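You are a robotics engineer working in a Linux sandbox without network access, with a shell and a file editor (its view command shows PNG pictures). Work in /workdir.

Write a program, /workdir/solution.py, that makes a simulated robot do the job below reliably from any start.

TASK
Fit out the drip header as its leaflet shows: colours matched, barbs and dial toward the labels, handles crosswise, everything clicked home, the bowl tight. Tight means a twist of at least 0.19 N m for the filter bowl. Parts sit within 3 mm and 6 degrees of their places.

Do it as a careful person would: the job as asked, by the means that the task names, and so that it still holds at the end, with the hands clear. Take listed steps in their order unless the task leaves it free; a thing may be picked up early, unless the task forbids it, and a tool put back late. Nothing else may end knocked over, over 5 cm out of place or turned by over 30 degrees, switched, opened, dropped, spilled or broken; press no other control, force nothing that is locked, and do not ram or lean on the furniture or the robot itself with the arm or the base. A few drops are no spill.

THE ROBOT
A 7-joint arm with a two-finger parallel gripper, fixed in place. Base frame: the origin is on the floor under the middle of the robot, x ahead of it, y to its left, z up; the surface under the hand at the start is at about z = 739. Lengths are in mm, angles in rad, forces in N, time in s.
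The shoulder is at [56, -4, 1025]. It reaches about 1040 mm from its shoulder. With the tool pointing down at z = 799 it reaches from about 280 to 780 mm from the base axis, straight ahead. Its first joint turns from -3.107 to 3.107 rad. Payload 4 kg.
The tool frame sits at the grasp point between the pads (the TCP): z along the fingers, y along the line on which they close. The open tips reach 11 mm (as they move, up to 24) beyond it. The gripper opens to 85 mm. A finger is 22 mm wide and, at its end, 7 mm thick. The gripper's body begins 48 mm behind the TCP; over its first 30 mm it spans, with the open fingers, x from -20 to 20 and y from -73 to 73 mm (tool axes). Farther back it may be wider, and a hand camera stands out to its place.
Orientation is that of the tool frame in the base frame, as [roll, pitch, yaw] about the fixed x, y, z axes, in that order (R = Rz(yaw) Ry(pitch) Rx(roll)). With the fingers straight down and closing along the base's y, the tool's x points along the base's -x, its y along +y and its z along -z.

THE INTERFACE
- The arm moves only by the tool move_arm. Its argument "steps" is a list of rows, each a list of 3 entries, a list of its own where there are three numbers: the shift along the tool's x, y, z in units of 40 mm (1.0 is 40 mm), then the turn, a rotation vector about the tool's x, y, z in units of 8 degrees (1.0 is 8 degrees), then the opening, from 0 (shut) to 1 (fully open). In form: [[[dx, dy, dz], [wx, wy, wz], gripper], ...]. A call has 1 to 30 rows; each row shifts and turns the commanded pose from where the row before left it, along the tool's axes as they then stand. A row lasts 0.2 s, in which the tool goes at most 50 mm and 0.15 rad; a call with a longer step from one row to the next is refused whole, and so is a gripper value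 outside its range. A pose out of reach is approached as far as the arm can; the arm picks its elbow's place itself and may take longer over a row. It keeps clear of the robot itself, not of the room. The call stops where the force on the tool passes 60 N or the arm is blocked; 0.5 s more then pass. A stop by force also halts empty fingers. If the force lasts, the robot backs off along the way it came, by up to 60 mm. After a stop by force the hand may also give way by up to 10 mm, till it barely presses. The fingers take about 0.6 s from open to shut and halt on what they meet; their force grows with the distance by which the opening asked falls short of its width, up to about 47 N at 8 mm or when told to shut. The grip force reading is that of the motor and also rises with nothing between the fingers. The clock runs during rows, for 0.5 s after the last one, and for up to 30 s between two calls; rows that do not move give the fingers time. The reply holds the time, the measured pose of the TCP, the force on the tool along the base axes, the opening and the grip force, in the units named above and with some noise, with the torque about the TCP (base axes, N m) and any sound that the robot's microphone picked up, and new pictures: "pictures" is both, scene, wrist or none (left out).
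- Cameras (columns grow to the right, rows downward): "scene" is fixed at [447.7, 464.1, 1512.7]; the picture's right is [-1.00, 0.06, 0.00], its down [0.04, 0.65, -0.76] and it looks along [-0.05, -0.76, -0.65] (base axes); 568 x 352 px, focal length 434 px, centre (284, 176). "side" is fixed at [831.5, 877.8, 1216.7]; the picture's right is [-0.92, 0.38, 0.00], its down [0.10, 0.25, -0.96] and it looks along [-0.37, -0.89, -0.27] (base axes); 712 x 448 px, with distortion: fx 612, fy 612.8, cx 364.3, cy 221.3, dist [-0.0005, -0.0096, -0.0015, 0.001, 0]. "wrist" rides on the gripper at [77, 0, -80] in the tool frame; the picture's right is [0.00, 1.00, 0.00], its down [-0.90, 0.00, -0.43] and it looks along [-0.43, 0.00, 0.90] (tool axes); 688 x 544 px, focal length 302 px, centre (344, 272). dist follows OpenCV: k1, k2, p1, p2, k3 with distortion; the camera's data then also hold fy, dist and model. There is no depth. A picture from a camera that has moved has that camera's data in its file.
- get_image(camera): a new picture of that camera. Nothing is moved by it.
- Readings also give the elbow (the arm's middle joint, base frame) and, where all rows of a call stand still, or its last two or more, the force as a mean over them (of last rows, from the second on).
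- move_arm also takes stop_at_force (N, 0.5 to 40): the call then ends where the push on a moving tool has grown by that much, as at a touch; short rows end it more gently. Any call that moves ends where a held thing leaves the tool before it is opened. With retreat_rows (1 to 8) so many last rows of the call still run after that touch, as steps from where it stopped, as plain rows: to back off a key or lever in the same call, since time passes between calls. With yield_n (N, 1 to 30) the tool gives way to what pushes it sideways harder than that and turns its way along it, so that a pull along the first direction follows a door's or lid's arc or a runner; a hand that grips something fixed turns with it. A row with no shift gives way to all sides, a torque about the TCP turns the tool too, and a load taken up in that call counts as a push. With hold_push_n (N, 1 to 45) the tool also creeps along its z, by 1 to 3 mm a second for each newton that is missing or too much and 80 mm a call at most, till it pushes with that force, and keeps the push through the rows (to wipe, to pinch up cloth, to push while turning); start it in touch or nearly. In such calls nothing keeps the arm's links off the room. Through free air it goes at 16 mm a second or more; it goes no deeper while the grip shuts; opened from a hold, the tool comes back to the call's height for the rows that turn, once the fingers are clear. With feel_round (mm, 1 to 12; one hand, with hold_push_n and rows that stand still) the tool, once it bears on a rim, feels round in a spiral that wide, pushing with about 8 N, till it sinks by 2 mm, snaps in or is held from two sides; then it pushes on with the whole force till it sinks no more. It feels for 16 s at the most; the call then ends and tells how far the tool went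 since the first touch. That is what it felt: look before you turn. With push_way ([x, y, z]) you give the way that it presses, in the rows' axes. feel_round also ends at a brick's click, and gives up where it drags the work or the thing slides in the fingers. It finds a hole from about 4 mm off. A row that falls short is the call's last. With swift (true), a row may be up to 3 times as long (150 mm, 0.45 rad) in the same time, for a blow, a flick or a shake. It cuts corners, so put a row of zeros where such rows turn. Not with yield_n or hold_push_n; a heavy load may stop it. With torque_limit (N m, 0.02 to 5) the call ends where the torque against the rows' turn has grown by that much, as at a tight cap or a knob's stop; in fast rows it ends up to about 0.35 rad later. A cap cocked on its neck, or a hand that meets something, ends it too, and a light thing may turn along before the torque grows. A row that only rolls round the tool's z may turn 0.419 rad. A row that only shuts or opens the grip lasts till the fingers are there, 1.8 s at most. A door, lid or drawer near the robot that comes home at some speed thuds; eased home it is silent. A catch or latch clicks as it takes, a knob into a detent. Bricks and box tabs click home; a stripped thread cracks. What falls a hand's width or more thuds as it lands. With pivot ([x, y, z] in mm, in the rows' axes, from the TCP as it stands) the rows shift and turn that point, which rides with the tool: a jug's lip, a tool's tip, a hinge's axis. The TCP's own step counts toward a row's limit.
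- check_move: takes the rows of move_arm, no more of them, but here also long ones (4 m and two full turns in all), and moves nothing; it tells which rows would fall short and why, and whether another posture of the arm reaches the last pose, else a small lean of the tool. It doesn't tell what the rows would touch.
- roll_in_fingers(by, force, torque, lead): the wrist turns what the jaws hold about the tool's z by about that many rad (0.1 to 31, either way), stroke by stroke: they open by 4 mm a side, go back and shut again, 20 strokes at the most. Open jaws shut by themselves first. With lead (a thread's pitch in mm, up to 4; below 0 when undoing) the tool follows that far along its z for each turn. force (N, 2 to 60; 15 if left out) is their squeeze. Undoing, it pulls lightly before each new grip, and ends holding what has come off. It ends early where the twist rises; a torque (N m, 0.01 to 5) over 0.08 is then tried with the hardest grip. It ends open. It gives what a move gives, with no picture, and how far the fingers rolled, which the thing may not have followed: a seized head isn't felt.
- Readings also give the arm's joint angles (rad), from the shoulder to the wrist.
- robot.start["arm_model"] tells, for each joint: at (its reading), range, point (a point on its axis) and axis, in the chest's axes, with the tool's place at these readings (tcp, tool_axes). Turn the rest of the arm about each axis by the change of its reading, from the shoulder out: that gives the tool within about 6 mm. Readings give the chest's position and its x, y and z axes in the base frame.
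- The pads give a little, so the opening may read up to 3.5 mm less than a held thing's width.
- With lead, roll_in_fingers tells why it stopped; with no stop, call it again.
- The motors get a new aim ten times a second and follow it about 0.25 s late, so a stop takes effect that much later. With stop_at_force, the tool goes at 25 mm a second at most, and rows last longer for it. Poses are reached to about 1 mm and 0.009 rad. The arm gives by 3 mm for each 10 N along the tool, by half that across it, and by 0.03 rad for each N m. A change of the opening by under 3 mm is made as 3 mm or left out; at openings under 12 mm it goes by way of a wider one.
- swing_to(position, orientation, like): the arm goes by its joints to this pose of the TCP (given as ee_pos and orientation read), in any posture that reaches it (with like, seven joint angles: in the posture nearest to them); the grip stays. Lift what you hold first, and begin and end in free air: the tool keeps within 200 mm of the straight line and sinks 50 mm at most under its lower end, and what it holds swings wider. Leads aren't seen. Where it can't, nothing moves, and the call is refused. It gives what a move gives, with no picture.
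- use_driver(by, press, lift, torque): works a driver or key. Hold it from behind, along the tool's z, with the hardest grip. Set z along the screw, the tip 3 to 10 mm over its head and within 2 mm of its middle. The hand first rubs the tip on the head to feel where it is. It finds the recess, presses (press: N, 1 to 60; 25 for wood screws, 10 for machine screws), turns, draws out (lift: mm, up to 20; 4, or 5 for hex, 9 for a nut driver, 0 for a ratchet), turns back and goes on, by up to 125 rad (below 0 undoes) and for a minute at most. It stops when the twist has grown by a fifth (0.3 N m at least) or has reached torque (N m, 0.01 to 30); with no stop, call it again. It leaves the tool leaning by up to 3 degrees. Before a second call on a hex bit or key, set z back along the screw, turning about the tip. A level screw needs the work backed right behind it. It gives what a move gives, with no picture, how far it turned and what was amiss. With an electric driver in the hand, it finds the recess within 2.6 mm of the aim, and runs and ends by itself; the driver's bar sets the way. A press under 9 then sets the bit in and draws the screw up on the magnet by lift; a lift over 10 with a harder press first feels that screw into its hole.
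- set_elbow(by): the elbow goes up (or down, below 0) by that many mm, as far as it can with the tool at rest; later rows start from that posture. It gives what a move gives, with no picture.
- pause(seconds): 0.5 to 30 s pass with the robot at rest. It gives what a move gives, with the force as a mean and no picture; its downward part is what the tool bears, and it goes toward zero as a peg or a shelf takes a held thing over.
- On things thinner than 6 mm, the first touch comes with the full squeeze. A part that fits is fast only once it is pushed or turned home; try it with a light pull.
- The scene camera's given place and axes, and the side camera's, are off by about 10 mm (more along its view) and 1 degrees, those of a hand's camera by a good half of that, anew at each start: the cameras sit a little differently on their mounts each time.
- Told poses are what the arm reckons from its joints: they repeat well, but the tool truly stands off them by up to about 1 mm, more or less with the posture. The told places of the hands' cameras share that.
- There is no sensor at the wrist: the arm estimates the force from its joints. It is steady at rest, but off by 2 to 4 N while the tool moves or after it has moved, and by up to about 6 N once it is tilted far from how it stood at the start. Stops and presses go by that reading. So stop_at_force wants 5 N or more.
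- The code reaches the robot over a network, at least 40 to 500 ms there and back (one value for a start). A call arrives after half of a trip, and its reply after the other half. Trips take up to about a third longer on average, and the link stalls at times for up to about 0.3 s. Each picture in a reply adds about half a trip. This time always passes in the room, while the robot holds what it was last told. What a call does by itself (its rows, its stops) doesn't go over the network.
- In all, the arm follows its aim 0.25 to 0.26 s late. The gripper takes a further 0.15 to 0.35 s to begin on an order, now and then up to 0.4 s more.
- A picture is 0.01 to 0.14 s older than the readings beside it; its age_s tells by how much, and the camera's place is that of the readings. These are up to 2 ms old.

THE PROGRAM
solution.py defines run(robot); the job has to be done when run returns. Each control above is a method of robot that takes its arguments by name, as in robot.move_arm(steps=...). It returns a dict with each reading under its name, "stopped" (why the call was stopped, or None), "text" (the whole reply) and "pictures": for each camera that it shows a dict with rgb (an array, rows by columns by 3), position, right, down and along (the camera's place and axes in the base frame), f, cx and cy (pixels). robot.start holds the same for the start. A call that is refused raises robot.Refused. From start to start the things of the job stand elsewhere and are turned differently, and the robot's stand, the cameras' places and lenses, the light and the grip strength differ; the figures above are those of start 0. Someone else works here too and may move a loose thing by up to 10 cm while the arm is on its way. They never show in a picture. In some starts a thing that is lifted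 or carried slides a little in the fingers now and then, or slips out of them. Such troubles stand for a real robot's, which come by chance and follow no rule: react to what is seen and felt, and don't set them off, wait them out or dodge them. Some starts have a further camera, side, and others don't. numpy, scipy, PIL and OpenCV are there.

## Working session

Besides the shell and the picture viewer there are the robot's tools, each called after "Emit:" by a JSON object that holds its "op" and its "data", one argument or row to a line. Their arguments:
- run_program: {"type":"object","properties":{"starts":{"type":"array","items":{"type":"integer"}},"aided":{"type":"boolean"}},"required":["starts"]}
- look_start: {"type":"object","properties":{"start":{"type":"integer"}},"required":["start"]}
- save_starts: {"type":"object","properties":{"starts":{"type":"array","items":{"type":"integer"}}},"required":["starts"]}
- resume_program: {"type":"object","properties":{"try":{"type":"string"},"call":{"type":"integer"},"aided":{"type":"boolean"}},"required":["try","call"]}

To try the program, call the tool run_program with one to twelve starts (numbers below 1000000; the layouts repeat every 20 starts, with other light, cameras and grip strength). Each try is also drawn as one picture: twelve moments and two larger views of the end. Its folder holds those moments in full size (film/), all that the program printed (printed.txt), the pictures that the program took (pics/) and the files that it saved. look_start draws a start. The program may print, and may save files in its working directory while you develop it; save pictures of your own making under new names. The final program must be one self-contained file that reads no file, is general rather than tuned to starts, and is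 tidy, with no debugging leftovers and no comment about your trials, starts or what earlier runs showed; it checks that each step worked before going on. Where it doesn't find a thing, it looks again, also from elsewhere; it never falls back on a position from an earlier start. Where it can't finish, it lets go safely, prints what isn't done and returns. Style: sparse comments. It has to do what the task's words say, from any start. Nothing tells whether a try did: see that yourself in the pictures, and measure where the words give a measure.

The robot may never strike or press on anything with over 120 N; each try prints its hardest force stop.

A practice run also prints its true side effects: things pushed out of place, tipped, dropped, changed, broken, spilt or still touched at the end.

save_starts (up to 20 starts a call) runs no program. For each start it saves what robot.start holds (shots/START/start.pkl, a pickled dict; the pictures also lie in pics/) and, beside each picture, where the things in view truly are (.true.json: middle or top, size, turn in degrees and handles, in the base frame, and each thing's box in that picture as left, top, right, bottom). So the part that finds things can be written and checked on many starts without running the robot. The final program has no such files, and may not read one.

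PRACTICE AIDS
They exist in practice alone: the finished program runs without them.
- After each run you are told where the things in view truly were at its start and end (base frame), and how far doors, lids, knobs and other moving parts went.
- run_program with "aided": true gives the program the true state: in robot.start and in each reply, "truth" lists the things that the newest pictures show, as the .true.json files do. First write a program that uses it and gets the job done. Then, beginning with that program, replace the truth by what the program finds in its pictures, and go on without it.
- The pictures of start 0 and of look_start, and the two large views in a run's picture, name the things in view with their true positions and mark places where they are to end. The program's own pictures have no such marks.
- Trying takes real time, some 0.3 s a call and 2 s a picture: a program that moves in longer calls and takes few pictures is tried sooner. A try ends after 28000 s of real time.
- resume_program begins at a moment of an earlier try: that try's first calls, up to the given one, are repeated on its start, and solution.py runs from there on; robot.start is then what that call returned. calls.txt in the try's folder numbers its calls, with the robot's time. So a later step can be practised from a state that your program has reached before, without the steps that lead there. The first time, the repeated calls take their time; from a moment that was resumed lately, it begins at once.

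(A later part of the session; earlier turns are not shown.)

```bash
cd /workdir && cat src/25_fit.py src/30_header.py src/35_parts.py
```

```text
def outline(view, solids, others=(), spacing=3.0):
    """Points on the visible outline of some solids, with their outward normals in the picture and their colours."""
    points, normals, owners = [], [], []
    for k, solid in enumerate(solids):
        flat = view.project(solid.corners)
        ring = cv2.convexHull(flat.astype(np.float32), returnPoints=False)[:, 0]
        sides = flat[np.roll(ring, -1)] - flat[ring]
        lengths = np.maximum(np.linalg.norm(sides, axis=1), 1e-6)
        ends = np.cumsum(lengths)
        count = int(np.clip(ends[-1] / spacing, 10, 70))
        way = (np.arange(count) + 0.5) * ends[-1] / count
        side = np.searchsorted(ends, way)
        a, b = solid.corners[ring[side]], solid.corners[np.roll(ring, -1)[side]]
        share = 1 - (ends[side] - way) / lengths[side]
        share = share / np.linalg.norm(b - view.origin, axis=1) / (
            share / np.linalg.norm(b - view.origin, axis=1) + (1 - share) / np.linalg.norm(a - view.origin, axis=1))
        points.append(a + (b - a) * share[:, None])
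        normals.append(sides[side, ::-1] * [1, -1] / lengths[side, None])
        owners.append(np.full(count, k))
    points, normals, owners = np.vstack(points), np.vstack(normals), np.concatenate(owners)
    colours = np.array([solid.colour for solid in solids])[owners]
    depth = (points - view.origin) @ view.camera[:3, 2]
    beyond = points + normals @ view.camera[:3, :2].T * (2.5 * depth / view.f)[:, None]
    seen = view.inside(view.project(points), 5) & (depth > 30)
    own = np.ones(len(points), bool)
    for k, solid in enumerate(solids):
        hit = np.where(owners == k, np.inf, solid.crossing(view.origin, beyond))
        plain = np.isin(colours, (solid.colour, *KIN[solid.colour], 'black', 'grey'))
        own &= ~((hit < 1 - 1 / depth) | (np.isfinite(hit) & plain))
        own &= (owners == k) | (solid.crossing(view.origin, points) > 1 - 1 / depth)
    rays = unit(points - view.origin)
    for solid in others:
        to_solid = solid.middle - view.origin
        if (np.linalg.norm(np.cross(rays, to_solid), axis=1) < solid.radius + 5).any():
            hit = np.minimum(solid.crossing(view.origin, beyond), solid.crossing(view.origin, points))
            seen &= ~((hit < 1) | (np.isfinite(hit) & np.isin(colours, (solid.colour, *KIN[solid.colour]))))
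    keep = own & seen
    return points[keep], normals[keep], colours[keep], keep.sum() / max(own.sum(), 1)


def find_outline(view, points, normals, colours, reach):
    pixels = view.project(points)
    found, strength = pixels.copy(), np.zeros(len(pixels))
    for colour in set(colours):
        mine = colours == colour
        found[mine], strength[mine] = view.edges(pixels[mine], normals[mine], colour, reach)
    return found, np.clip(strength / 0.12 - 0.3, 0, 1)


def refine(sights, solids, T, doubt, reaches=(5, 3, 2)):
    """Moves solids from this pose onto their outline in each (view, other solids).

    The doubt is the covariance of a shift and a turn about their middle, in the base axes; the new one is returned.
    """
    pivot = pose(t=apply(T, middle_of(solids)))
    base, x = inv(pivot) @ T, np.zeros(7)
    prior = block_diag(doubt, 0.5 ** 2)  # the last unknown is the blur's share in the outline, in pixels
    for reach in reaches:
        now, data = pivot @ nudge(x[:6]), []
        for view, others in sights:
            points, normals, colours, _ = outline(view, placed(solids, now @ base), others)
            if len(points):
                data.append((view, apply(inv(now), points), normals, *find_outline(view, points, normals, colours, reach)))
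        if not data:
            break

        def residuals(x):
            moved = pivot @ nudge(x[:6])
            gaps = [((view.project(apply(moved, local)) - found) * normals).sum(1) + x[6]
                    for view, local, normals, found, _ in data]
            return np.concatenate(gaps), np.concatenate([trust for *_, trust in data]) * min(1.0, 3 / reach)

        x, doubt = solve(residuals, x, prior, max(0.5 * reach, 1.0))
    return pivot @ nudge(x[:6]) @ base, doubt[:6, :6]


def agreement(view, solids, others=()):
    """How well the picture shows these solids (0 to 1), and the share of their outline that is in sight."""
    points, normals, colours, share = outline(view, solids, others, 2.0)
    if len(points) < 6:
        return 0.0, 0.0
    pixels = view.project(points)
    found, trust = find_outline(view, points, normals, colours, 3)
    slack = np.clip(0.8 * view.f / np.linalg.norm(points - view.origin, axis=1), 1.3, 2.2)
    sharp = trust * np.exp(-0.5 * (np.linalg.norm(found - pixels, axis=1) / slack) ** 2)
    filled = np.zeros(len(points))
    for colour in set(colours):
        mine = colours == colour
        filled[mine] = np.max([view.read(view.mask(colour, loose=True), pixels[mine] - k * normals[mine]) for k in (2, 3.5)], 0)
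    return float(np.mean(sharp * (0.25 + 0.75 * filled))), share


def brightness(view, T, patch, percentile, others):
    """The brightness of a patch of a thing at this pose, or None where it can't be seen."""
    points, normals = apply(T, patch[0]), patch[1] @ T[:3, :3].T
    seen = ((unit(view.origin - points) * normals).sum(1) > 0.4) & view.inside(view.project(points))
    for solid in others:
        if seen.any() and np.linalg.norm(np.cross(unit(points[0] - view.origin), solid.middle - view.origin)) < solid.radius + 60:
            seen &= solid.crossing(view.origin, points) > 1
    if seen.mean() < 0.12:
        return None
    return np.percentile(view.read(view.image, view.project(points[seen])).mean(1), percentile) + 0.01


def right_way_round(view, thing, T, others):
    """Whether the thing is dark where it should be, from -1 to 1; 0 where that can't be seen."""
    for shading in thing.shadings_at(T):
        dark, light = (brightness(view, T, patch, shading.percentile, others) for patch in shading[:2])
        if dark and light:
            return np.tanh((np.log(light / dark) - shading.ratio) / 0.12)
    return 0.0


# The header's frame lies on the table under the filter head: x along the pipe to the outlets, y away from the labels.
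BOARD_TOP = 15.0
GAUGE_X = 68.0
OUTLET_X = (132.0, 196.0, 260.0, 324.0)
LABELS = [(x, -60.0, 28.0, 13.0) for x in OUTLET_X] + [(0.0, -60.0, 28.0, 10.0)]
ALONG_PIPE = pose(t=(0, 0, 35)) @ turn(np.pi / 2, EY)
HEADER = [box((-63, 362), (-76.5, 41.5), (0, BOARD_TOP), 'wood'),
          rod(18.5, -63, -42, 'blue', 12).at(ALONG_PIPE), rod(18.5, -42, 362, 'black', 12).at(ALONG_PIPE),
          rod(26, BOARD_TOP, 59, 'black', 16), rod(22, 59, 70, 'black', 16),
          rod(11, 50, 71, 'yellow', 12).at(pose(t=(GAUGE_X, 0, 0)))]
HEADER += [rod(radius, 40, top, 'black', 12).at(pose(t=(x, 0, 0))) for x in OUTLET_X for radius, top in ((18, 59), (12, 73))]
HEADER += [box((x - 5, x + 5), (-22, 22), (BOARD_TOP, 46), 'grey') for x in (42, 164, 292)]


def label_points(label, inset, count=5):
    x, y, half_x, half_y = label
    grid = np.array(list(itertools.product(np.linspace(-1, 1, count), (-1, 0, 1))))
    return np.column_stack([grid * [half_x - inset, half_y - inset] + [x, y], np.full(len(grid), BOARD_TOP)])


def spot_header(view):
    """A rough pose of the header and the colours of its labels, or None."""
    patches = []
    for colour in COLOURS:
        closed = cv2.morphologyEx(view.mask(colour).astype(np.uint8), cv2.MORPH_CLOSE, np.ones((3, 3)))
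        for pixels in view.blobs(closed, 60):
            flat = view.on_level(pixels, TABLE + BOARD_TOP)
            if 35 < max(cv2.minAreaRect(flat[:, :2].astype(np.float32))[1]) < 75:
                patches.append(flat.mean(0))
    inner = np.array([label_points(label, 3) for label in LABELS])
    wood = label_points((150, -35, 180, 6), 0, 15)
    best = (0.0, None, None)
    for a, b in itertools.permutations(patches, 2):
        span = np.linalg.norm(b - a)
        for i, j in itertools.combinations(range(4), 2):
            if abs(span / (OUTLET_X[j] - OUTLET_X[i]) - 1) > 0.12:
                continue
            T = turn(heading(b - a))
            T[:3, 3] = (a + b) / 2 - apply(T, [(OUTLET_X[i] + OUTLET_X[j]) / 2, LABELS[0][1], BOARD_TOP])
            pixels = view.project(apply(T, inner))
            shares = np.array([view.read(view.mask(c), pixels[:4]).mean(1) for c in COLOURS])
            order = [COLOURS[k] for k in shares.argmax(0)]
            score = shares.max(0).sum() + view.read(view.mask('wood'), view.project(apply(T, wood))).mean()
            score += view.read(view.mask('white'), pixels[4]).mean()
            if len(set(order)) == 4 and shares.max(0).min() > 0.2 and score > best[0]:
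                best = (score, T, order)
    return best[1:] if best[0] > 2.8 else None


def header_marks(colours):
    """Edges that tell where the header is: (points, tangents, colour), with the colour on the tangent's left."""
    marks = []
    for (x, y, half_x, half_y), colour in zip(LABELS, [*colours, 'white']):
        corners = np.array([(x + i * half_x, y + j * half_y, BOARD_TOP) for i, j in ((-1, -1), (1, -1), (1, 1), (-1, 1))])
        sides = np.roll(corners, -1, 0) - corners
        shares = np.linspace(0.15, 0.85, 6)[:, None, None]
        marks.append(((corners + shares * sides).reshape(-1, 3), np.tile(unit(sides), (6, 1)), colour))
    ring = np.array([level(a) for a in np.arange(20) * np.pi / 10])
    for x, z, radius in [(x, 73, 7.3) for x in OUTLET_X] + [(0, 70, 7.8), (GAUGE_X, 71, 5.3)]:
        marks.append((ring * radius + [x, 0, z], np.cross(EZ, ring), 'black'))
    return marks


def find_marks(view, header, marks, reach):
    rows = []
    for spots, tangents, colour in marks:
        pixels = view.project(apply(header, spots))
        normals = unit(view.project(apply(header, spots + tangents)) - pixels)[:, ::-1] * [-1, 1]
        found, strength = view.edges(pixels, normals, colour, reach)
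        seen = view.inside(pixels) & ~view.read(view.hand, pixels) & (colour != 'black' or reach < 5)
        rows.append((spots, found, normals, seen * (strength > 0.08) * 2.0))
    return [np.concatenate(column) for column in zip(*rows)]


def fit_marks(views, edges, header, scale):
    """The header's pose and the camera's place on the hand that explain these edges, and the share that they do."""
    def unpack(x):
        return shifted(header, (TABLE - header[2, 3]) * EZ) @ nudge([*x[:3], 0, 0, x[3]]), MOUNT @ nudge(x[4:])

    def residuals(x):
        where, eye = unpack(x)
        gaps = [((view.project(apply(where, spots), view.tool @ eye) - found) * normals).sum(1)
                for view, (spots, found, normals, _) in zip(views, edges)]
        return np.concatenate(gaps), np.concatenate([trust for *_, trust in edges])

    x = np.zeros(10)
    for wide in (30, 5, scale):
        x, _ = solve(residuals, x, spread(20, 20, 0.2, 0.05, 6, 6, 12, 0.015, 0.015, 0.015), wide)
    gaps, trust = residuals(x)
    where, eye = unpack(x)
    for view in views:
        view.set_eye(eye)
    return where, eye, np.mean(np.abs(gaps[trust > 0]) < 1)


def calibrate(views, colours):
    """The header's pose, the camera's true place on the hand, and how well they fit; None without enough views."""
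    marks, used, edges = header_marks(colours), [], []
    for view in views:
        spotted = spot_header(view)
        if spotted and spotted[1] == colours:
            header = spotted[0]
            for reach in (8, 5, 3):
                found = find_marks(view, header, marks, reach)
                header, _, share = fit_marks([view], [found], header, reach / 3)
            if share > 0.7:
                used.append(view)
                edges.append(found)
    if len(used) < 3:
        return None
    header = fit_marks(used, edges, header, 1.0)[0]
    return fit_marks(used, [find_marks(view, header, marks, 2.5) for view in used], header, 0.7)


SIDEWAYS = turn(np.pi / 2, EX)
DIAL = pose(t=(0, 0, 47.5)) @ SIDEWAYS
# The lead in score that a thing's known pose has over any other that a single view suggests.
GLIMPSED, EXPECTED, STUDIED = 0.0, 0.08, 0.3
# A grip line runs through a part between these two points; the pads close on it, along one of its ways or any way.
GripLine = collections.namedtuple('GripLine', 'start end width ways cost', defaults=(None, 0))
# Two patches of a thing that tell which way round it is: the percentile of brightness to compare, and its least log ratio.
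Shading = collections.namedtuple('Shading', 'dark light percentile ratio')


def band(radius, low, high):
    """Points on a band round the z axis, and their normals."""
    normals = np.array([level(a) for a in np.arange(0, 2 * np.pi, 0.06)])
    return radius * normals + np.resize(np.linspace(low, high, 4), len(normals))[:, None] * EZ, normals


def underside(xs, ys):
    return np.array(list(itertools.product(xs, ys, [0]))), -EZ


def dial_patch(side):
    """Points on the gauge's dial (1), rim (0) or back (-1), and their normals."""
    points, normals = (band(11, 11 * side, 11 * side)[0], side * EZ) if side else band(22.5, -5, 5)
    return apply(DIAL, points), normals @ DIAL[:3, :3].T


class Thing:
    """A thing's frame has its origin at the foot and z up its axis. It rests at one of its (tilt, spin) in degrees."""
    rests = [(0, 0)]
    turns = 0  # how many turns about its axis look alike; 0 for a round thing
    least = 0.45  # the score from which it counts as found
    shadings, trust = [], 0.05  # the weight of a view that shows them

    def __init__(self, colour):
        self.colour, self.body = colour, self.build(colour)
        self.middle = middle_of(self.body)
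        self.corners = np.vstack([solid.corners for solid in self.body])
        self.radius = np.linalg.norm(self.corners - self.middle, axis=1).max()
        self.balls = balls_round(self.body)
        self.last, self.mirages = None, []  # where its middle was last seen, and where it only seemed to be
        self.misses = []  # the tool's poses that failed to lift it
        self.put(None, GLIMPSED)

    def put(self, T, lead=None):
        self.pose, self.solids = T, [] if T is None else placed(self.body, T)
        self.lead = self.lead if lead is None else lead
        if T is not None:
            self.last = apply(T, self.middle)

    @contextlib.contextmanager
    def taken_away(self):
        T = self.pose
        self.put(None)
        yield
        self.put(T)

    def on_spot(self, T, spot):
        """This pose, shifted so that the middle is over a spot and the lowest corner on it."""
        return shifted(T, spot - [*apply(T, self.middle)[:2], apply(T, self.corners)[:, 2].min()])

    def resting(self, rest, yaw, spot):
        return self.on_spot(turn(yaw) @ turn(rest[0] * DEG, EX) @ turn(rest[1] * DEG), spot)

    def settled(self, T):
        """This pose, tipped over to the nearest rest."""
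        count, up = self.turns or 180, T[2, :3]
        ups = [(turn(tilt * DEG, EX) @ turn(spin * DEG + 2 * np.pi * k / count))[2, :3]
               for tilt, spin in self.rests for k in range(count)]
        nearest = max(ups, key=lambda other: other @ up)
        return T @ turn(angle_between(nearest, up), unit(np.cross(nearest, up)))

    def flipped(self, T):
        return T @ pose(t=self.corners[:, 2].max() * EZ) @ turn(np.pi, EX)

    def shadings_at(self, T):
        return self.shadings

    def attitudes(self):
        """Poses that are turned every which way."""
        spins = np.arange(8 // self.turns if self.turns else 1) * np.pi / 4
        return [turn(yaw) @ turn(tilt, EX) @ turn(spin) for tilt in np.arange(9) * np.pi / 8 for spin in spins
                for yaw in np.linspace(0, 2 * np.pi, int(15 * np.sin(tilt)) + 1, endpoint=False)]

    def yaws(self, rest):
        count = 24 if rest[0] % 180 else 24 // self.turns if self.turns else 1
        return np.arange(count) * np.pi / 12

    def apart(self, A, B):
        """How far two poses of it differ, at its ends and, unless it is round, at its sides."""
        ends = np.array([(0, 0, 0), (0, 0, self.corners[:, 2].max()), (self.turns and 20, 0, 0)])
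        return min(np.linalg.norm(apply(A @ turn(2 * np.pi * k / max(self.turns, 1)), ends) - apply(B, ends), axis=1).max()
                   for k in range(max(self.turns, 1)))

    def __str__(self):
        return f'{self.colour} {self.name}' if self.colour in COLOURS else self.name


class LongRack(Thing):
    name, turns = 'long rack', 2

    @staticmethod
    def build(colour):
        return [box((-94, 94), (-22, 22), (0, 19), colour)]


class ShortRack(Thing):
    name, turns = 'short rack', 2

    @staticmethod
    def build(colour):
        return [box((-65, 65), (-22, 22), (0, 19), colour)]


class Part(Thing):
    """Fitted, a part is turned as the header's frame is, with its foot at x and the height of its seat.

    On the way down its foot passes the top of what it goes over, and then the rim of the fit.
    """
    stands, clicks = True, True
    pushes, presses = (20, 30), (30, 38, 45)  # the forces that may drive it home, in the grip and with the fingertips
    drag, feel = 0, 11  # the friction of the fit, and the push with which to feel for it
    depths = (5, 5)  # how far under the rim its foot counts as in, before and after feeling
    slant, press_gap, stem = 15 * DEG, 0, 0
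    lays = [(90, 0)]  # how it may be laid down on its side
    sides = ()  # from where across the header to check how it is turned
    flats, end_face = 24, 0  # the sides on which pads may close, and the radius of ends that it can be taken by

    def __init__(self, colour, x):
        super().__init__(colour)
        self.x, self.home, self.fitted = x, False, False
        self.moves, self.stalls = 0, 0  # how often it has been set down, and set right in its seat


class Cartridge(Part):
    name, height, over, rim, seat = 'cartridge', 32, 73, 73, 58.5
    clicks, pushes, presses, drag, end_face = False, (18,), (15,), 8, 7
    rests = [(0, 0), (90, 0)]
    grips = [GripLine((0, 0, 2), (0, 0, 30), 14)]

    @staticmethod
    def build(colour):
        return [lathe([(5.5, 0), (7, 2), (7, 30), (5.5, 32)], colour, 16)]


class Tap(Part):
    name, height, over, rim, seat, turns, flats = 'tap', 61, 91, 73, 59, 1, 12
    press_gap, stem, sides = 14, 9, (0,)
    rests = [(0, 0)] + [(90, spin) for spin in (74, -74, 110, -110, 145, -145, 180)]
    lays = [(90, spin) for spin in (180, 74, -74)]
    grips = [GripLine((0, 0, 1), (0, 0, 33), 34)]

    @staticmethod
    def build(colour):
        return [rod(17.2, 0, 34, colour, 12, np.pi / 12), rod(16, 34, 52, 'black'),
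                box((-3.5, 3.5), (-3.5, 3.5), (52, 61), 'yellow'),
                rod(4.5, 15, 38, 'black', 12).at(pose(t=(0, 0, 43)) @ SIDEWAYS)]


class Handle(Part):
    name, height, over, rim, seat, turns = 'handle', 17, 120, 120, 111, 2
    rests, sides = [(0, 0), (90, 11), (90, -11), (180, 0)], (0,)
    shadings = [Shading(underside((-1.5, 0, 1.5), (-1.5, 0, 1.5)), underside((-13, -9, 9, 13), (-1.5, 1.5)), 50, 0.2)]
    grips = [GripLine((0, 0, 0), (0, 0, 17), 16, [EY]), GripLine((0, 0, 0), (0, 0, 17), 40, [EX], 1)]

    @staticmethod
    def build(colour):
        plan = [(i * x, j * y) for x, y in ((20, 4.1), (1, 7.8)) for i in (-1, 1) for j in (-1, 1)]
        return [Solid([(x, y, z) for x, y in plan for z in (0, 17)], colour)]


class Gauge(Part):
    name, height, over, rim, seat, turns = 'gauge', 70, 71, 71, 57.5, 1
    stands, pushes, feel = False, (20, 30, 40), 8
    rests = [(90, 0), (90, 180)] + [(tilt, spin) for tilt in (68, 100, 130, 165) for spin in (90, -90)]
    lays, sides = [(90, 0), (68, 90), (68, -90)], (0, -130)
    shadings, trust = [Shading(dial_patch(0), dial_patch(1), 50, 0.45), Shading(dial_patch(-1), dial_patch(0), 50, -0.45)], 0.3
    grips = [GripLine((0, 0, 30), (0, 0, 66), 22, [EY]),
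             GripLine((0, -11, 47.5), (0, 11, 47.5), 45, [rot(k * 25 * DEG * EY) @ EX for k in range(-2, 3)], 1)]

    @staticmethod
    def build(colour):
        return [rod(22.5, -11, 11, colour, 32).at(DIAL), rod(20, 11, 11.2, 'white').at(DIAL),
                rod(8.7, 15.5, 26, 'yellow', 6), rod(5, 0, 15.5, 'yellow', 12)]

    def flipped(self, T):
        return T @ turn(np.pi)

    def shadings_at(self, T):
        """A back that faces the light is brighter than the rim, as the dial is."""
        return self.shadings if abs(T[2, 1]) < 0.5 else []


class Spine(Part):
    name, height, over, rim, seat = 'spine', 92, 70, 70, 58
    least, slant = 0.3, 25 * DEG
    rests = [(0, 0), (90, 0)]
    shadings = [Shading(band(7.5, 23, 28), band(7.5, 13.5, 18), 12, 0.2)]
    grips = [GripLine((0, 0, 4), (0, 0, 88), 15)]

    @staticmethod
    def build(colour):
        return [lathe([(7.5, 0), (7.5, 87), (5, 91.9)], 'pale', 16), rod(5, 91.9, 92, colour, 16)]


class Pack(Part):
    name, height, over, rim, seat = 'disc pack', 64, 150, 150, 70
    clicks, pushes, presses, press_gap, end_face = False, (12,), (15,), 22, 14
    rests = [(0, 0), (90, 0)]
    grips = [GripLine((0, 0, 1), (0, 0, 63), 36)]

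    @staticmethod
    def build(colour):
        return [rod(18, 0, 64, colour)]


class Bowl(Part):
    name, height, over, rim, seat = 'bowl', 107, 150, 70, 59
    clicks, pushes, presses, depths = False, (), (15,), (1.3, -4)
    rests = [(0, 0), (92, 0)]
    shadings = [Shading(band(28, 10, 24), band(25, 80, 95), 50, 0.0)]
    grips = [GripLine((0, 0, 30), (0, 0, 98), 50)]

    @staticmethod
    def build(colour):
        return [rod(28, 0, 28, colour), lathe([(25, 28), (25, 98), (22, 103.6), (8, 107)], colour)]


def job_parts(colours):
    """All parts in the leaflet's order, for outlets whose labels have these colours."""
    return ([kind(colour, x) for kind in (Cartridge, Tap, Handle) for colour, x in zip(colours, OUTLET_X)]
            + [Gauge('black', GAUGE_X), Spine('white', 0), Pack('orange', 0), Bowl('grey', 0)])
```

```bash
cd /workdir && cat src/40_scene.py src/45_slide.py src/50_grasp.py
```

```text
CROSS = cv2.getStructuringElement(cv2.MORPH_CROSS, (3, 3))
SHEET = box((-212, 212), (0, 2), (0, 302), 'grey').at(turn(-29 * DEG, EX))
LEAFLET = Solid(np.vstack([SHEET.corners, [(x, 200, 0) for x in (-212, 212)]]), 'print')


def find_leaflet(views, header):
    """The pose of the leaflet's lower edge, where the table's colour ends, or None."""
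    xs, ys, cell = np.arange(-500, 800, 4.0), np.arange(100, 500, 4.0), 4.0
    ground = apply(header, np.stack(np.broadcast_arrays(xs, ys[:, None], 0.0), -1))
    paper, count = np.zeros(ground.shape[:2]), np.full(ground.shape[:2], 0.3)
    for view in views:
        pixels = view.project(ground)
        seen = view.inside(pixels) & ~view.read(view.hand | view.paint(placed(HEADER, header), 3), pixels)
        paper += seen * np.abs(np.log(view.read(view.image, pixels) + 0.02) @ [-1, 0, 1]).clip(0, 0.2)
        count += seen
    dx, dy = np.meshgrid(np.arange(-62, 63) * cell, np.arange(-36, 37) * cell)
    best = (0.03, None)
    for yaw in np.arange(-30, 31, 1.5) * DEG:
        along, back = np.abs(dx * np.cos(yaw) + dy * np.sin(yaw)), dy * np.cos(yaw) - dx * np.sin(yaw)
        margin = (along < 212) & (back > 0) & (back < 16)
        around = (along < 236) & (np.abs(back) < 16) & ~margin
        score = cv2.filter2D(paper / count, -1, margin / margin.sum() - around / around.sum(), borderType=cv2.BORDER_REPLICATE)
        row, column = np.unravel_index(score.argmax(), score.shape)
        if score.max() > best[0]:
            best = (score.max(), header @ pose(rot(yaw * EZ), (xs[column], ys[row], 0)))
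    if best[1] is None:
        return None
    sights = [(view, view.fingers) for view in views]
    return refine(sights, [SHEET], best[1], spread(15, 15, 0.5, 0.01, 0.01, 0.03), (14, 8, 4))[0]


def best_of(options):
    return max(options, key=lambda option: option[0], default=(0.0, None))


def meeting(rays):
    """The point nearest to some rays, each given by two points, and how far they pass it."""
    starts = np.array([a for a, _ in rays])
    across = np.array([np.eye(3) - np.outer(unit(b - a), unit(b - a)) for a, b in rays])
    point = np.linalg.solve(across.sum(0) + 1e-9 * np.eye(3), np.einsum('kij,kj->i', across, starts))
    return point, np.linalg.norm(np.einsum('kij,kj->ki', across, point - starts), axis=1).mean()


class Window:
    """A small, evenly scaled part of a view, for holding stencils of a thing against it."""

    def __init__(self, view, thing, centre, reach, known, T=None):
        cell = max(1.2, thing.radius / 28)
        self.view, self.thing, self.size = view, thing, 2 * int(reach / cell) + 1
        self.scale = max((centre - view.origin) @ view.camera[:3, 2], 60) / view.f / cell
        self.corner = view.project(centre) - self.size // 2 / self.scale
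        in_front = known if T is None else [s for s in known if s.may_hide(apply(T, thing.corners), view.origin)]
        self.open = ~self.paint(in_front) & (self.cut(~view.hand) > 0.5)
        self.evidence = {}  # 1 where a colour shows and nothing known accounts for it, -1 where it is plainly missing
        self.shows = np.zeros(self.open.shape, np.float32)
        for colour in {solid.colour for solid in thing.body}:
            same, kin = (self.paint([s for s in known if s.colour in group]) for group in ((colour, 'print'), KIN[colour]))
            shows, missing = self.cut(view.mask(colour) & ~view.hand) * ~same, self.cut(~view.mask(colour, loose=True))
            self.evidence[colour] = shows * (~kin | self.open) - missing * self.open
            self.shows = np.maximum(self.shows, shows * ~kin)

    def cut(self, image):
        warp = np.column_stack([np.eye(2), -self.corner]) * self.scale
        return cv2.warpAffine(image.view(np.uint8) * np.uint8(255), warp, (self.size, self.size)) / np.float32(255)

    def paint(self, solids):
        canvas = np.zeros((self.size, self.size), np.uint8)
        for solid in solids:
            fill(canvas, (self.view.cast(solid) - self.corner) * self.scale, 1)
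        return cv2.dilate(canvas, np.ones((3, 3))) > 0

    def stencils(self, T):
        """For each of the thing's colours, the weight of every cell; and of those round its outline."""
        canvas, colours = np.zeros((self.size, self.size), np.uint8), list(self.evidence)
        eye = apply(inv(T), self.view.origin)
        for solid in sorted(self.thing.body, key=lambda solid: -np.linalg.norm(solid.middle - eye)):
            cells = (self.view.project(apply(T, solid.corners)) - self.corner) * self.scale
            fill(canvas, cells, 1 + colours.index(solid.colour))
        areas = {colour: cv2.erode((canvas == k + 1).astype(np.float32), CROSS) for k, colour in enumerate(colours)}
        total = sum(area.sum() ** 0.5 for area in areas.values()) + 1
        inner = {colour: area / (area.sum() ** 0.5 * total + 1) for colour, area in areas.items()}
        ring = (cv2.dilate(canvas, np.ones((7, 7))) > 0) & (cv2.dilate(canvas, np.ones((3, 3))) == 0)
        return inner, (ring / (ring.sum() + 1) * 1.5).astype(np.float32)

    def score(self, T):
        """How well the thing at this pose fills its stencil, at most 1, and the share of it that is in sight."""
        inner, ring = self.stencils(T)
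        total, judged, seen = (sum((weights * image(self.evidence[colour])).sum() for colour, weights in inner.items())
                               for image in (np.positive, np.abs, lambda evidence: self.open | (evidence > 0)))
        spill = (ring * self.shows).sum()
        return total / (0.9 * judged + 0.1 * seen + 1e-6) - spill / (seen + 0.05), seen

    def slide(self, T):
        """The best score as the thing slides over its support from this pose, and the pose that gives it."""
        inner, ring = self.stencils(T)
        x, y, w, h = cv2.boundingRect((ring > 0).astype(np.uint8))
        if not w:
            return -1.0, T

        def match(image, weights):
            return cv2.matchTemplate(image, weights[y:y + h, x:x + w], cv2.TM_CCORR)

        scores = sum(match(self.evidence[colour], weights) for colour, weights in inner.items())
        _, best, _, place = cv2.minMaxLoc(scores - match(self.shows, ring))
        middle = apply(T, self.thing.middle)
        pixel = self.view.project(middle) + (np.array(place) - [x, y]) / self.scale
        return best, shifted(T, self.view.on_level(pixel, middle[2]) - middle)

    def best_yaws(self, rest, spot):
        """The best (score, pose) in one rest, and for a round thing that lies, the best the other way round."""
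        def at(yaw):
            return *self.slide(self.thing.resting(rest, yaw, spot)), yaw

        options = [at(yaw) for yaw in self.thing.yaws(rest)]
        best = best_of(options)
        for option in [best] + ([at(best[2] + np.pi)] if rest[0] % 180 and not self.thing.turns else []):
            for step in (5 * DEG, 2 * DEG) if len(options) > 1 and option[0] > -0.1 else ():
                option = best_of([option, at(option[2] - step), at(option[2] + step)])
            yield option[:2]


class Scene:
    """What is known of the things on the table."""
    ORDER = (LongRack, ShortRack, Pack, Tap, Bowl, Gauge, Spine, Handle, Cartridge)

    def __init__(self, header, colours):
        self.header, self.parts, self.white = header, job_parts(colours), None
        self.racks = [LongRack('wood'), ShortRack('wood')]
        self.things = sorted(self.racks + self.parts, key=lambda thing: self.ORDER.index(type(thing)))
        self.fixed = placed(HEADER, header)
        self.labels = [box((x - a, x + a), (y - b, y + b), (BOARD_TOP, BOARD_TOP + 0.1), colour).at(header)
                       for (x, y, a, b), colour in zip(LABELS, [*colours, 'white'])]
        self.leaflet = box((-200, 560), (140, 500), (0, 275), 'print').at(header)
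        self.bounds = [box((800, 900), (-900, 600), (-100, 900), 'print').at(header),
                       box((-900, 900), (520, 600), (-100, 900), 'print').at(header)]

    def solids(self, *without):
        return self.fixed + [self.leaflet] + [s for thing in self.things if thing not in without for s in thing.solids]

    def near(self, spot, reach, *without):
        """The loose parts within reach of a spot."""
        return [part for part in self.parts if part.pose is not None and part not in without
                and not self.in_seat(part, part.pose) and np.linalg.norm(part.last - spot) < reach]

    def seat(self, part):
        """The pose that a part is to end in; a handle goes half way with its tap's twist."""
        T = self.header @ pose(t=(part.x, 0, part.seat))
        taps = [tap for tap in self.parts if isinstance(tap, Tap) and tap.x == part.x and tap.fitted]
        return T @ turn(self.twist(taps[0]) / 2) if isinstance(part, Handle) and taps else T

    def in_seat(self, part, T):
        off = T[:3, 3] - apply(self.header, (part.x, 0, part.seat))
        return T[2, 2] > 0.98 and np.hypot(*off[:2]) < 6 and -10 < off[2] < part.rim - part.seat + 2

    def twist(self, part):
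        """How far a part is turned from how it is to sit."""
        twist = heading(part.pose[:3, 0]) - heading(self.seat(part)[:3, 0])
        return wrap(twist, 2 * np.pi / part.turns) if part.turns else 0.0

    def true_to_seat(self, part):
        return self.in_seat(part, part.pose) and abs(self.twist(part)) < min(3 + part.stalls, 5) * DEG

    def lift(self, part, goal):
        """How far over this goal a part is brought in."""
        return max(part.over - part.seat + 25, 50) if self.in_seat(part, goal) else 50

    def on_table(self, spots, margin=0):
        flat = apply(inv(self.header), spots)[..., :2]
        return ((flat > np.array([-490, -325]) + margin) & (flat < np.array([785, 480]) - margin)).all(-1)

    def support(self, spot):
        """The spot on the board, rack or table under this one."""
        for solid in [self.fixed[0]] + [solid for rack in self.racks for solid in rack.solids]:
            if solid.distance(np.array([*spot[:2], TABLE + 8])) < -3:
                return np.array([*spot[:2], solid.corners[:, 2].max()])
        return np.array([*spot[:2], TABLE])

    def landing(self, part, T):
        """Where a part that falls from this pose may be looked for first."""
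        seat = self.seat(part)[:3, 3]
        if T[2, 2] > 0.9 and np.hypot(*(T[:2, 3] - seat[:2])) < 8:
            return frame(EZ, T[:3, 1], seat)
        return part.on_spot(part.settled(T), self.support(apply(T, part.middle)))

    def possible(self, thing, T):
        """Whether there is room for the thing at this pose; an upright part may stand in a hole."""
        if apply(T, thing.corners)[:, 2].min() < TABLE - 6:
            return False
        in_hole = abs(T[2, 2]) > 0.9 and isinstance(thing, Part)
        solids = [self.leaflet] + [s for part in self.parts if part is not thing and not part.fitted for s in part.solids]
        return clearance(T, thing.balls, solids if in_hole else self.solids(thing), 0) > -7

    def sights(self, thing, T, views):
        """The nearest views that have this pose in them, each with all else that it shows."""
        middle, others = apply(T, thing.middle), self.solids(thing) + self.labels
        near = sorted((view for view in views if view.inside(view.project(middle), 8)
                       and not view.read(view.hand, view.project(middle))),
                      key=lambda view: np.linalg.norm(middle - view.origin))
        return [(view, others + view.fingers) for view in near[:4]]

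    @staticmethod
    def judge(thing, T, sights):
        """How well the views bear out this pose, up to 1, and how many whole views of it they amount to."""
        middle, scores, shares, weights = apply(T, thing.middle), [], [], []
        for view, others in sights:
            region, seen = Window(view, thing, middle, 1.4 * thing.radius + 8, others, T).score(T)
            ray = view.origin - middle
            edges = agreement(view, placed(thing.body, T), others)[0]
            scores.append(0.6 * region + 0.4 * edges + 0.1 * right_way_round(view, thing, T, others))
            shares.append(seen)
            weights.append(max(ray[2], 20) / np.linalg.norm(ray) ** 3)
        weights = np.array(shares) * weights / max(weights, default=1)
        return weights @ scores / (weights.sum() + 0.05), sum(shares)

    def patches(self, thing, view):
        """Patches of the thing's colour that nothing known accounts for: (pixels, their spots just over the table)."""
        known = [s for s in self.solids(thing) + self.labels if alike(s.colour, thing.colour) or s.colour == 'print']
        fresh = view.mask(thing.colour) & ~view.hand & ~view.paint(known, 2)
        for pixels in view.blobs(cv2.morphologyEx(fresh.astype(np.uint8), cv2.MORPH_OPEN, np.ones((3, 3))), 20):
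            flat = view.on_level(pixels, TABLE + 15)
            pixel = np.linalg.norm(flat.mean(0) - view.origin) / view.f
            if self.on_table(flat.mean(0)) and pixel < 2.2 and len(pixels) * pixel ** 2 > 0.4 * thing.least * thing.radius ** 1.8:
                yield pixels, flat

    def guesses(self, thing, view):
        """Rough poses of the thing in a view, with their scores."""
        known = self.solids(thing) + self.labels
        for pixels, flat in self.patches(thing, view):
            centre = flat.mean(0)
            extent = min(np.linalg.norm(flat - centre, axis=1).max(), 70)
            window = Window(view, thing, centre, 1.3 * thing.radius + 0.7 * extent + 12, known)
            for rest in thing.rests:
                height = apply(thing.resting(rest, 0, TABLE * EZ), thing.middle)[2]
                yield from window.best_yaws(rest, self.support(view.on_level(pixels.mean(0), height)))

    def tumbled(self, thing, views):
        """Rough poses that are turned any way, with their scores, where the thing's patches in two views meet."""
        known, spots = self.solids(thing) + self.labels, []
        rays = [[(view.origin, view.on_level(pixels.mean(0), TABLE)) for pixels, _ in self.patches(thing, view)] for view in views]
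        meetings = [meeting(pair) for a, b in itertools.combinations(rays, 2) for pair in itertools.product(a, b)]
        for spot, miss in sorted(meetings, key=lambda option: option[1] + np.linalg.norm(option[0] - thing.last) / 15):
            if miss < thing.radius / 4 and 0 < spot[2] - TABLE < 170 and all(np.linalg.norm(spot - other) > thing.radius for other in spots):
                spots.append(spot)
        for spot in spots[:2]:
            windows = [Window(view, thing, spot, 1.6 * thing.radius + 10, known)
                       for view, _ in self.sights(thing, pose(t=spot - thing.middle), views)]
            for T in thing.attitudes() if len(windows) > 1 else ():
                slid = [window.slide(shifted(T, spot - apply(T, thing.middle))) for window in windows]
                middle, miss = meeting([(window.view.origin, apply(S, thing.middle)) for window, (_, S) in zip(windows, slid)])
                yield np.mean([score for score, _ in slid]) - miss / 30, shifted(T, middle - apply(T, thing.middle))

    def polish(self, thing, T, views, slack=4.0):
        """The best (score, pose) of the thing near this pose."""
        sights, upright = self.sights(thing, T, views), abs(T[2, 2]) > 0.999
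        if isinstance(thing, Part) and self.in_seat(thing, T):
            doubt = spread(0.8, 0.8, 3, 0.004, 0.004, 0.12)
        else:
            doubt = spread(slack, slack, 0.2, 0.003, 0.003, 0.15) if upright else spread(slack, slack, slack / 3, *[slack / 30] * 3)
        T = refine(sights, thing.body, T, doubt)[0]
        score, seen = self.judge(thing, T, sights)
        return score - 0.3 * (not self.possible(thing, T)) if seen > 0.25 else 0.0, T

    def shortlist(self, thing, guesses, tried=()):
        """The best few of these (score, pose) that differ from each other and from those tried."""
        guesses, chosen = sorted(guesses, key=lambda guess: -guess[0]), []
        for score, T in guesses:
            if (score > max(0.1, guesses[0][0] - 0.35) and len(chosen) < 8
                    and all(thing.apart(T, other) > 6 for other in [*tried, *chosen])
                    and all(np.linalg.norm(apply(T, thing.middle) - spot) > 30 for spot in thing.mirages)):
                chosen.append(T)
        return chosen

    def search(self, thing, views, known=()):
        """The best (score, pose) of a thing in these views; poses known before have the thing's lead."""
        rack = self.racks[1].pose
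        if isinstance(thing, Spine) and rack is not None:
            in_rack = best_of(self.polish(thing, pose(t=apply(rack, (x, 0, 6))), views, 0.7) for x in (-40, 40))
            if in_rack[0] > thing.least:
                return in_rack
        guesses = self.shortlist(thing, [guess for view in views for guess in self.guesses(thing, view)], known)
        old = best_of(self.polish(thing, T, views, 2.5 if thing.lead == STUDIED else 4.0) for T in known)
        new = best_of(self.polish(thing, T, views) for T in guesses)
        return old if known and (not guesses or old[0] + thing.lead > new[0]) else new

    def study(self, part, views, rough):
        """The best (score, pose) of a part in views from several sides, however it lies; the rough one is to be beaten."""
        seated = self.in_seat(part, rough[1])
        found = [rough, self.measure(part, views) if seated else self.polish(part, rough[1], views, 8.0)]
        if best_of(found)[0] < 0.85:
            guesses = self.shortlist(part, self.tumbled(part, views))
            options = [self.polish(part, self.polish(part, T @ turn(0.05, EX), views, 8.0)[1], views) for T in guesses]
            found += [(score - 0.04, T) for score, T in options]
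        return self.either_way(part, best_of(found), views) if part.shadings else best_of(found)

    def either_way(self, part, found, views):
        """This (score, pose) of a part or the one the other way round, whichever its shading bears out."""
        def odds(way):
            sights = self.sights(part, way[1], views)
            return way[0] + part.trust * sum(right_way_round(view, part, way[1], others) for view, others in sights)

        return max(found, self.polish(part, part.flipped(found[1]), views), key=odds)

    def review(self, part, view):
        """Finds a part and its neighbours anew in a near view."""
        for other in self.near(part.last, 100, part):
            score, T = self.polish(other, other.pose, [view], 2.0)
            other.put(T if score > other.least + 0.1 else other.pose)
        seated = self.in_seat(part, part.pose)
        score, T = self.measure(part, [view]) if seated else self.search(part, [view], [part.pose])
        if score < part.least - 0.1:
            part.lead = GLIMPSED
        else:
            part.put(T, GLIMPSED if part.apart(T, part.pose) > 15 else None)

    def measure(self, part, views):
        """The best (score, pose) of a part in its seat, down which it may not have gone all the way."""
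        score, T = best_of(self.polish(part, part.pose @ turn(spin * DEG), views) for spin in ((0, 6, -6) if part.turns else (0,)))
        return best_of([(score + 0.04, T)] + [self.polish(part, shifted(T, up * EZ), views) for up in (6, -6)])

    def verify(self, part, views):
        """As measure does, but allowing that the barb or the dial points somewhere else altogether."""
        score, T = self.measure(part, views)
        if isinstance(part, Tap):
            sights = self.sights(part, T, views)
            other = max((T @ turn(k * np.pi / 12) for k in range(1, 24)), key=lambda other: self.judge(part, other, sights)[0])
            return best_of([(score, T), self.polish(part, other, views)])
        return self.either_way(part, (score, T), views) if isinstance(part, Gauge) else (score, T)

    def update(self, view, *without):
        """Follows loose things near the camera that have been moved, and takes up those that were lost."""
        for thing in self.things:
            if thing in without or (thing.pose is not None and thing not in self.near(view.origin, 380)):
                continue
            score, seen = (0, 1) if thing.pose is None else self.judge(thing, thing.pose, self.sights(thing, thing.pose, [view]))
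            if score > thing.least - 0.25 or seen < 0.6:
                continue
            better, T = self.search(thing, [view])
            if better > thing.least + 0.1 and (thing.pose is None or np.linalg.norm(apply(T, thing.middle) - thing.last) < 160):
                thing.put(T, GLIMPSED)
            elif score < -0.1:
                thing.lead = GLIMPSED


def edge_field(view):
    """For each pixel the direction of its edge, as a complex number of twice its angle that is near 1 on a clear edge."""
    logs = np.log(cv2.GaussianBlur(view.raw.astype(np.float32), (0, 0), 1.0) + 12)
    slopes = (cv2.Sobel(logs, cv2.CV_32F, 1, 0) + 1j * cv2.Sobel(logs, cv2.CV_32F, 0, 1)) / 8
    field = np.mean(slopes ** 2, -1)
    power = np.abs(field)
    return field / (np.maximum(power, cv2.dilate(power, np.ones((5, 5)))) + 0.012 ** 2)


class Imprint:
    """The edges that a part shows in the shut fingers, by which to tell later how it has slid."""

    def __init__(self, view, part, hold, width):
        self.hold, self.pads = hold, (fingertip(width) - 8) * EZ
        solids, field = placed(part.body, view.tool @ hold), edge_field(view)
        pixels = np.argwhere(view.paint(solids, 2) & ~view.hand & (np.abs(field) > 0.55))[:, ::-1]
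        pixels = pixels[::len(pixels) // 300 + 1]
        ends = view.origin + np.column_stack([(pixels - view.centre) / view.f, np.ones(len(pixels))]) @ view.camera[:3, :3].T
        depths = np.min([Solid(s.corners, s.colour, s.planes - [0, 0, 0, 1.2]).crossing(view.origin, ends) for s in solids], 0)
        hit = np.isfinite(depths)
        self.points = apply(inv(view.tool), view.origin + (ends - view.origin)[hit] * (depths[hit, None] + 1.5))
        self.edges = view.read(field, pixels[hit])

    def slide(self, aside, along, pivot):
        return pose(t=self.pads + [aside, 0, along]) @ turn(pivot, EY) @ pose(t=-self.pads)

    def scores(self, view, field, asides, alongs, pivots):
        shifts = np.array([(x, 0, z) for x in asides for z in alongs], np.float32)
        rows = []
        for pivot in pivots:
            pixels = view.project(apply(self.slide(0, 0, pivot), self.points) + shifts[:, None], view.eye).astype(np.float32)
            found = cv2.remap(np.dstack([field.real, field.imag]), pixels, None, cv2.INTER_LINEAR)
            rows.append((found[..., 0] @ self.edges.real + found[..., 1] @ self.edges.imag) / np.sum(np.abs(self.edges) ** 2))
        return np.reshape(rows, (len(pivots), len(asides), len(alongs))).transpose(1, 2, 0)

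    def find(self, view, judge):
        """The part's pose in the tool's frame in a later view, or None; the judge scores a pose by the part's colours."""
        field = edge_field(view)
        still = self.scores(view, field, [0], [0], [0]).item() if len(self.points) > 20 else 1.0
        if still > 0.6:
            return self.hold
        ranges = np.arange(-20, 20.1), np.arange(-14, 28.1), np.arange(-0.55, 0.56, 0.05)
        scores, slides = self.scores(view, field, *ranges), np.stack(np.meshgrid(*ranges, indexing='ij'), -1)
        odds = scores - np.minimum(np.abs(slides) @ [0.018, 0.012, 0.5], 0.17)
        peaks = np.argwhere(odds == maximum_filter(odds, 5))
        options = [(still + 0.08, still, self.hold)]
        options += [(odds[k], scores[k], self.slide(*slides[k]) @ self.hold)
                    for k in sorted(map(tuple, peaks), key=lambda k: -odds[k])[:12]]
        _, score, hold = max(options, key=lambda option: option[0] + 0.5 * judge(option[2]))
        return hold if score > 0.22 or judge(hold) > 0.15 else None


# The tool's pose in the frame of the part as it is held and as it lies, the width between the pads, and how far it is
# from being a firm hold.
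Grasp = collections.namedtuple('Grasp', 'tool approach width cost')
PLAYS = (18, 12, 8, 5)


def backed(T, by):
    return T @ pose(t=(0, 0, -by))


def holds_on(line, closing, way_in, middle):
    """The tool's poses for holding a grip line from one direction, with their costs."""
    points, R, tip = np.linspace(line.start, line.end, 65), frame(way_in, closing)[:3, :3], fingertip(line.width)
    length = np.linalg.norm(points[-1] - points[0])
    slant = abs((points[-1] - points[0]) @ way_in) / length
    anchors = points[np.linspace(0, 64, min(int(length / 2) + 1, 11) if slant > 0.3 else 3).astype(int)]
    depths = np.array((0,) if slant > 0.99 else (-3, 2, 6, 11))
    spots = (anchors[:, None] - way_in * (tip - depths)[:, None]).reshape(-1, 3)
    local = (points - spots[:, None]) @ R
    touch = (np.abs(local[..., 0]) < 11.2) & (local[..., 2] < tip + 0.1) & (local[..., 2] > tip - 37)
    count = np.maximum(touch.sum(1), 1)
    aside, lever = (local[..., 0] * touch).sum(1) / count, np.linalg.norm(touch @ points / count[:, None] - middle, axis=1)
    contact = count * length / 65
    costs = line.cost + 12 / contact + (aside / 8) ** 2 + (lever / 60) ** 2
    return [(pose(R, spots[k]), costs[k]) for k in np.flatnonzero(contact > 4.5)]


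def grasps(part):
    """The ways to take hold of a part as it lies."""
    up, lines, found = part.pose[2, :3], list(part.grips), []
    upright, across = abs(up[2]) > 0.95, unit(np.cross(EZ, up))
    if upright:
        round_about = [level(2 * np.pi * k / part.flats) for k in range(part.flats // 2)]
    else:
        round_about = [level(heading(across) + k * 15 * DEG) for k in range(-3, 4)]
    if part.end_face and not upright:
        lines.append(GripLine(part.middle - part.end_face * across, part.middle + part.end_face * across, part.height, [EZ], 2))
    for line in lines:
        along = unit(np.subtract(line.end, line.start))
        for closing in [sign * way for way in line.ways or round_about for sign in (-1, 1) if abs(way @ up) < 0.75]:
            rise = np.arcsin(closing @ up)  # level pads square up a flat side that leans a little
            skew = turn(rise if line.ways and abs(rise) < 0.25 else 0, unit(np.cross(up, closing)))
            skew = pose(t=part.middle) @ skew @ pose(t=-part.middle)
            for lean in np.arange(-180, 180, 15 if upright else 7.5) * DEG:
                way_in = np.cross(closing, along) * np.sin(lean) - along * np.cos(lean)
                if way_in @ up < -0.4:
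                    found += [Grasp(T, skew @ T, line.width, cost + 4 * rise ** 2)
                              for T, cost in holds_on(line, closing, way_in, part.middle)]
    return found


def lowest(poses, balls):
    return (poses[..., 2, :3] @ balls[:, :3].T + poses[..., 2, 3:] - balls[:, 3]).min(-1)


def over_table(poses, width):
    return np.minimum(lowest(poses, hand_balls(width)), lowest(poses, hand_balls(width + 12))) - TABLE


def hand_room(T, width, solids, least=1.0):
    """The cost of the hand's nearness to things as it shuts or opens here, and the opening that suits."""
    best = (np.inf, None)
    shut = min(clearance(T, hand_balls(width), solids, 10), 3 * over_table(T, width))
    for play in PLAYS if shut > least else ():
        balls = hand_balls(width + play)
        room = min(shut, clearance(T, balls, solids, 10), clearance(backed(T, 15), balls, solids, 10))
        if room > least:
            best = min(best, (4 / room - 0.4 + 4 / play - 0.2, min(width + play, 85)), key=lambda option: option[0])
        if room >= shut:
            break
    return best


def slips_on(grasp, part):
    """Whether the open fingers get to this grasp without touching the part."""
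    return all(clearance(backed(grasp.approach, by), hand_balls(grasp.width + play), part.body, 3) > least
               for by, play, least in ((0, 8, 2), (0, 1, -0.7), (12, 8, 2), (25, 8, 2)))
```

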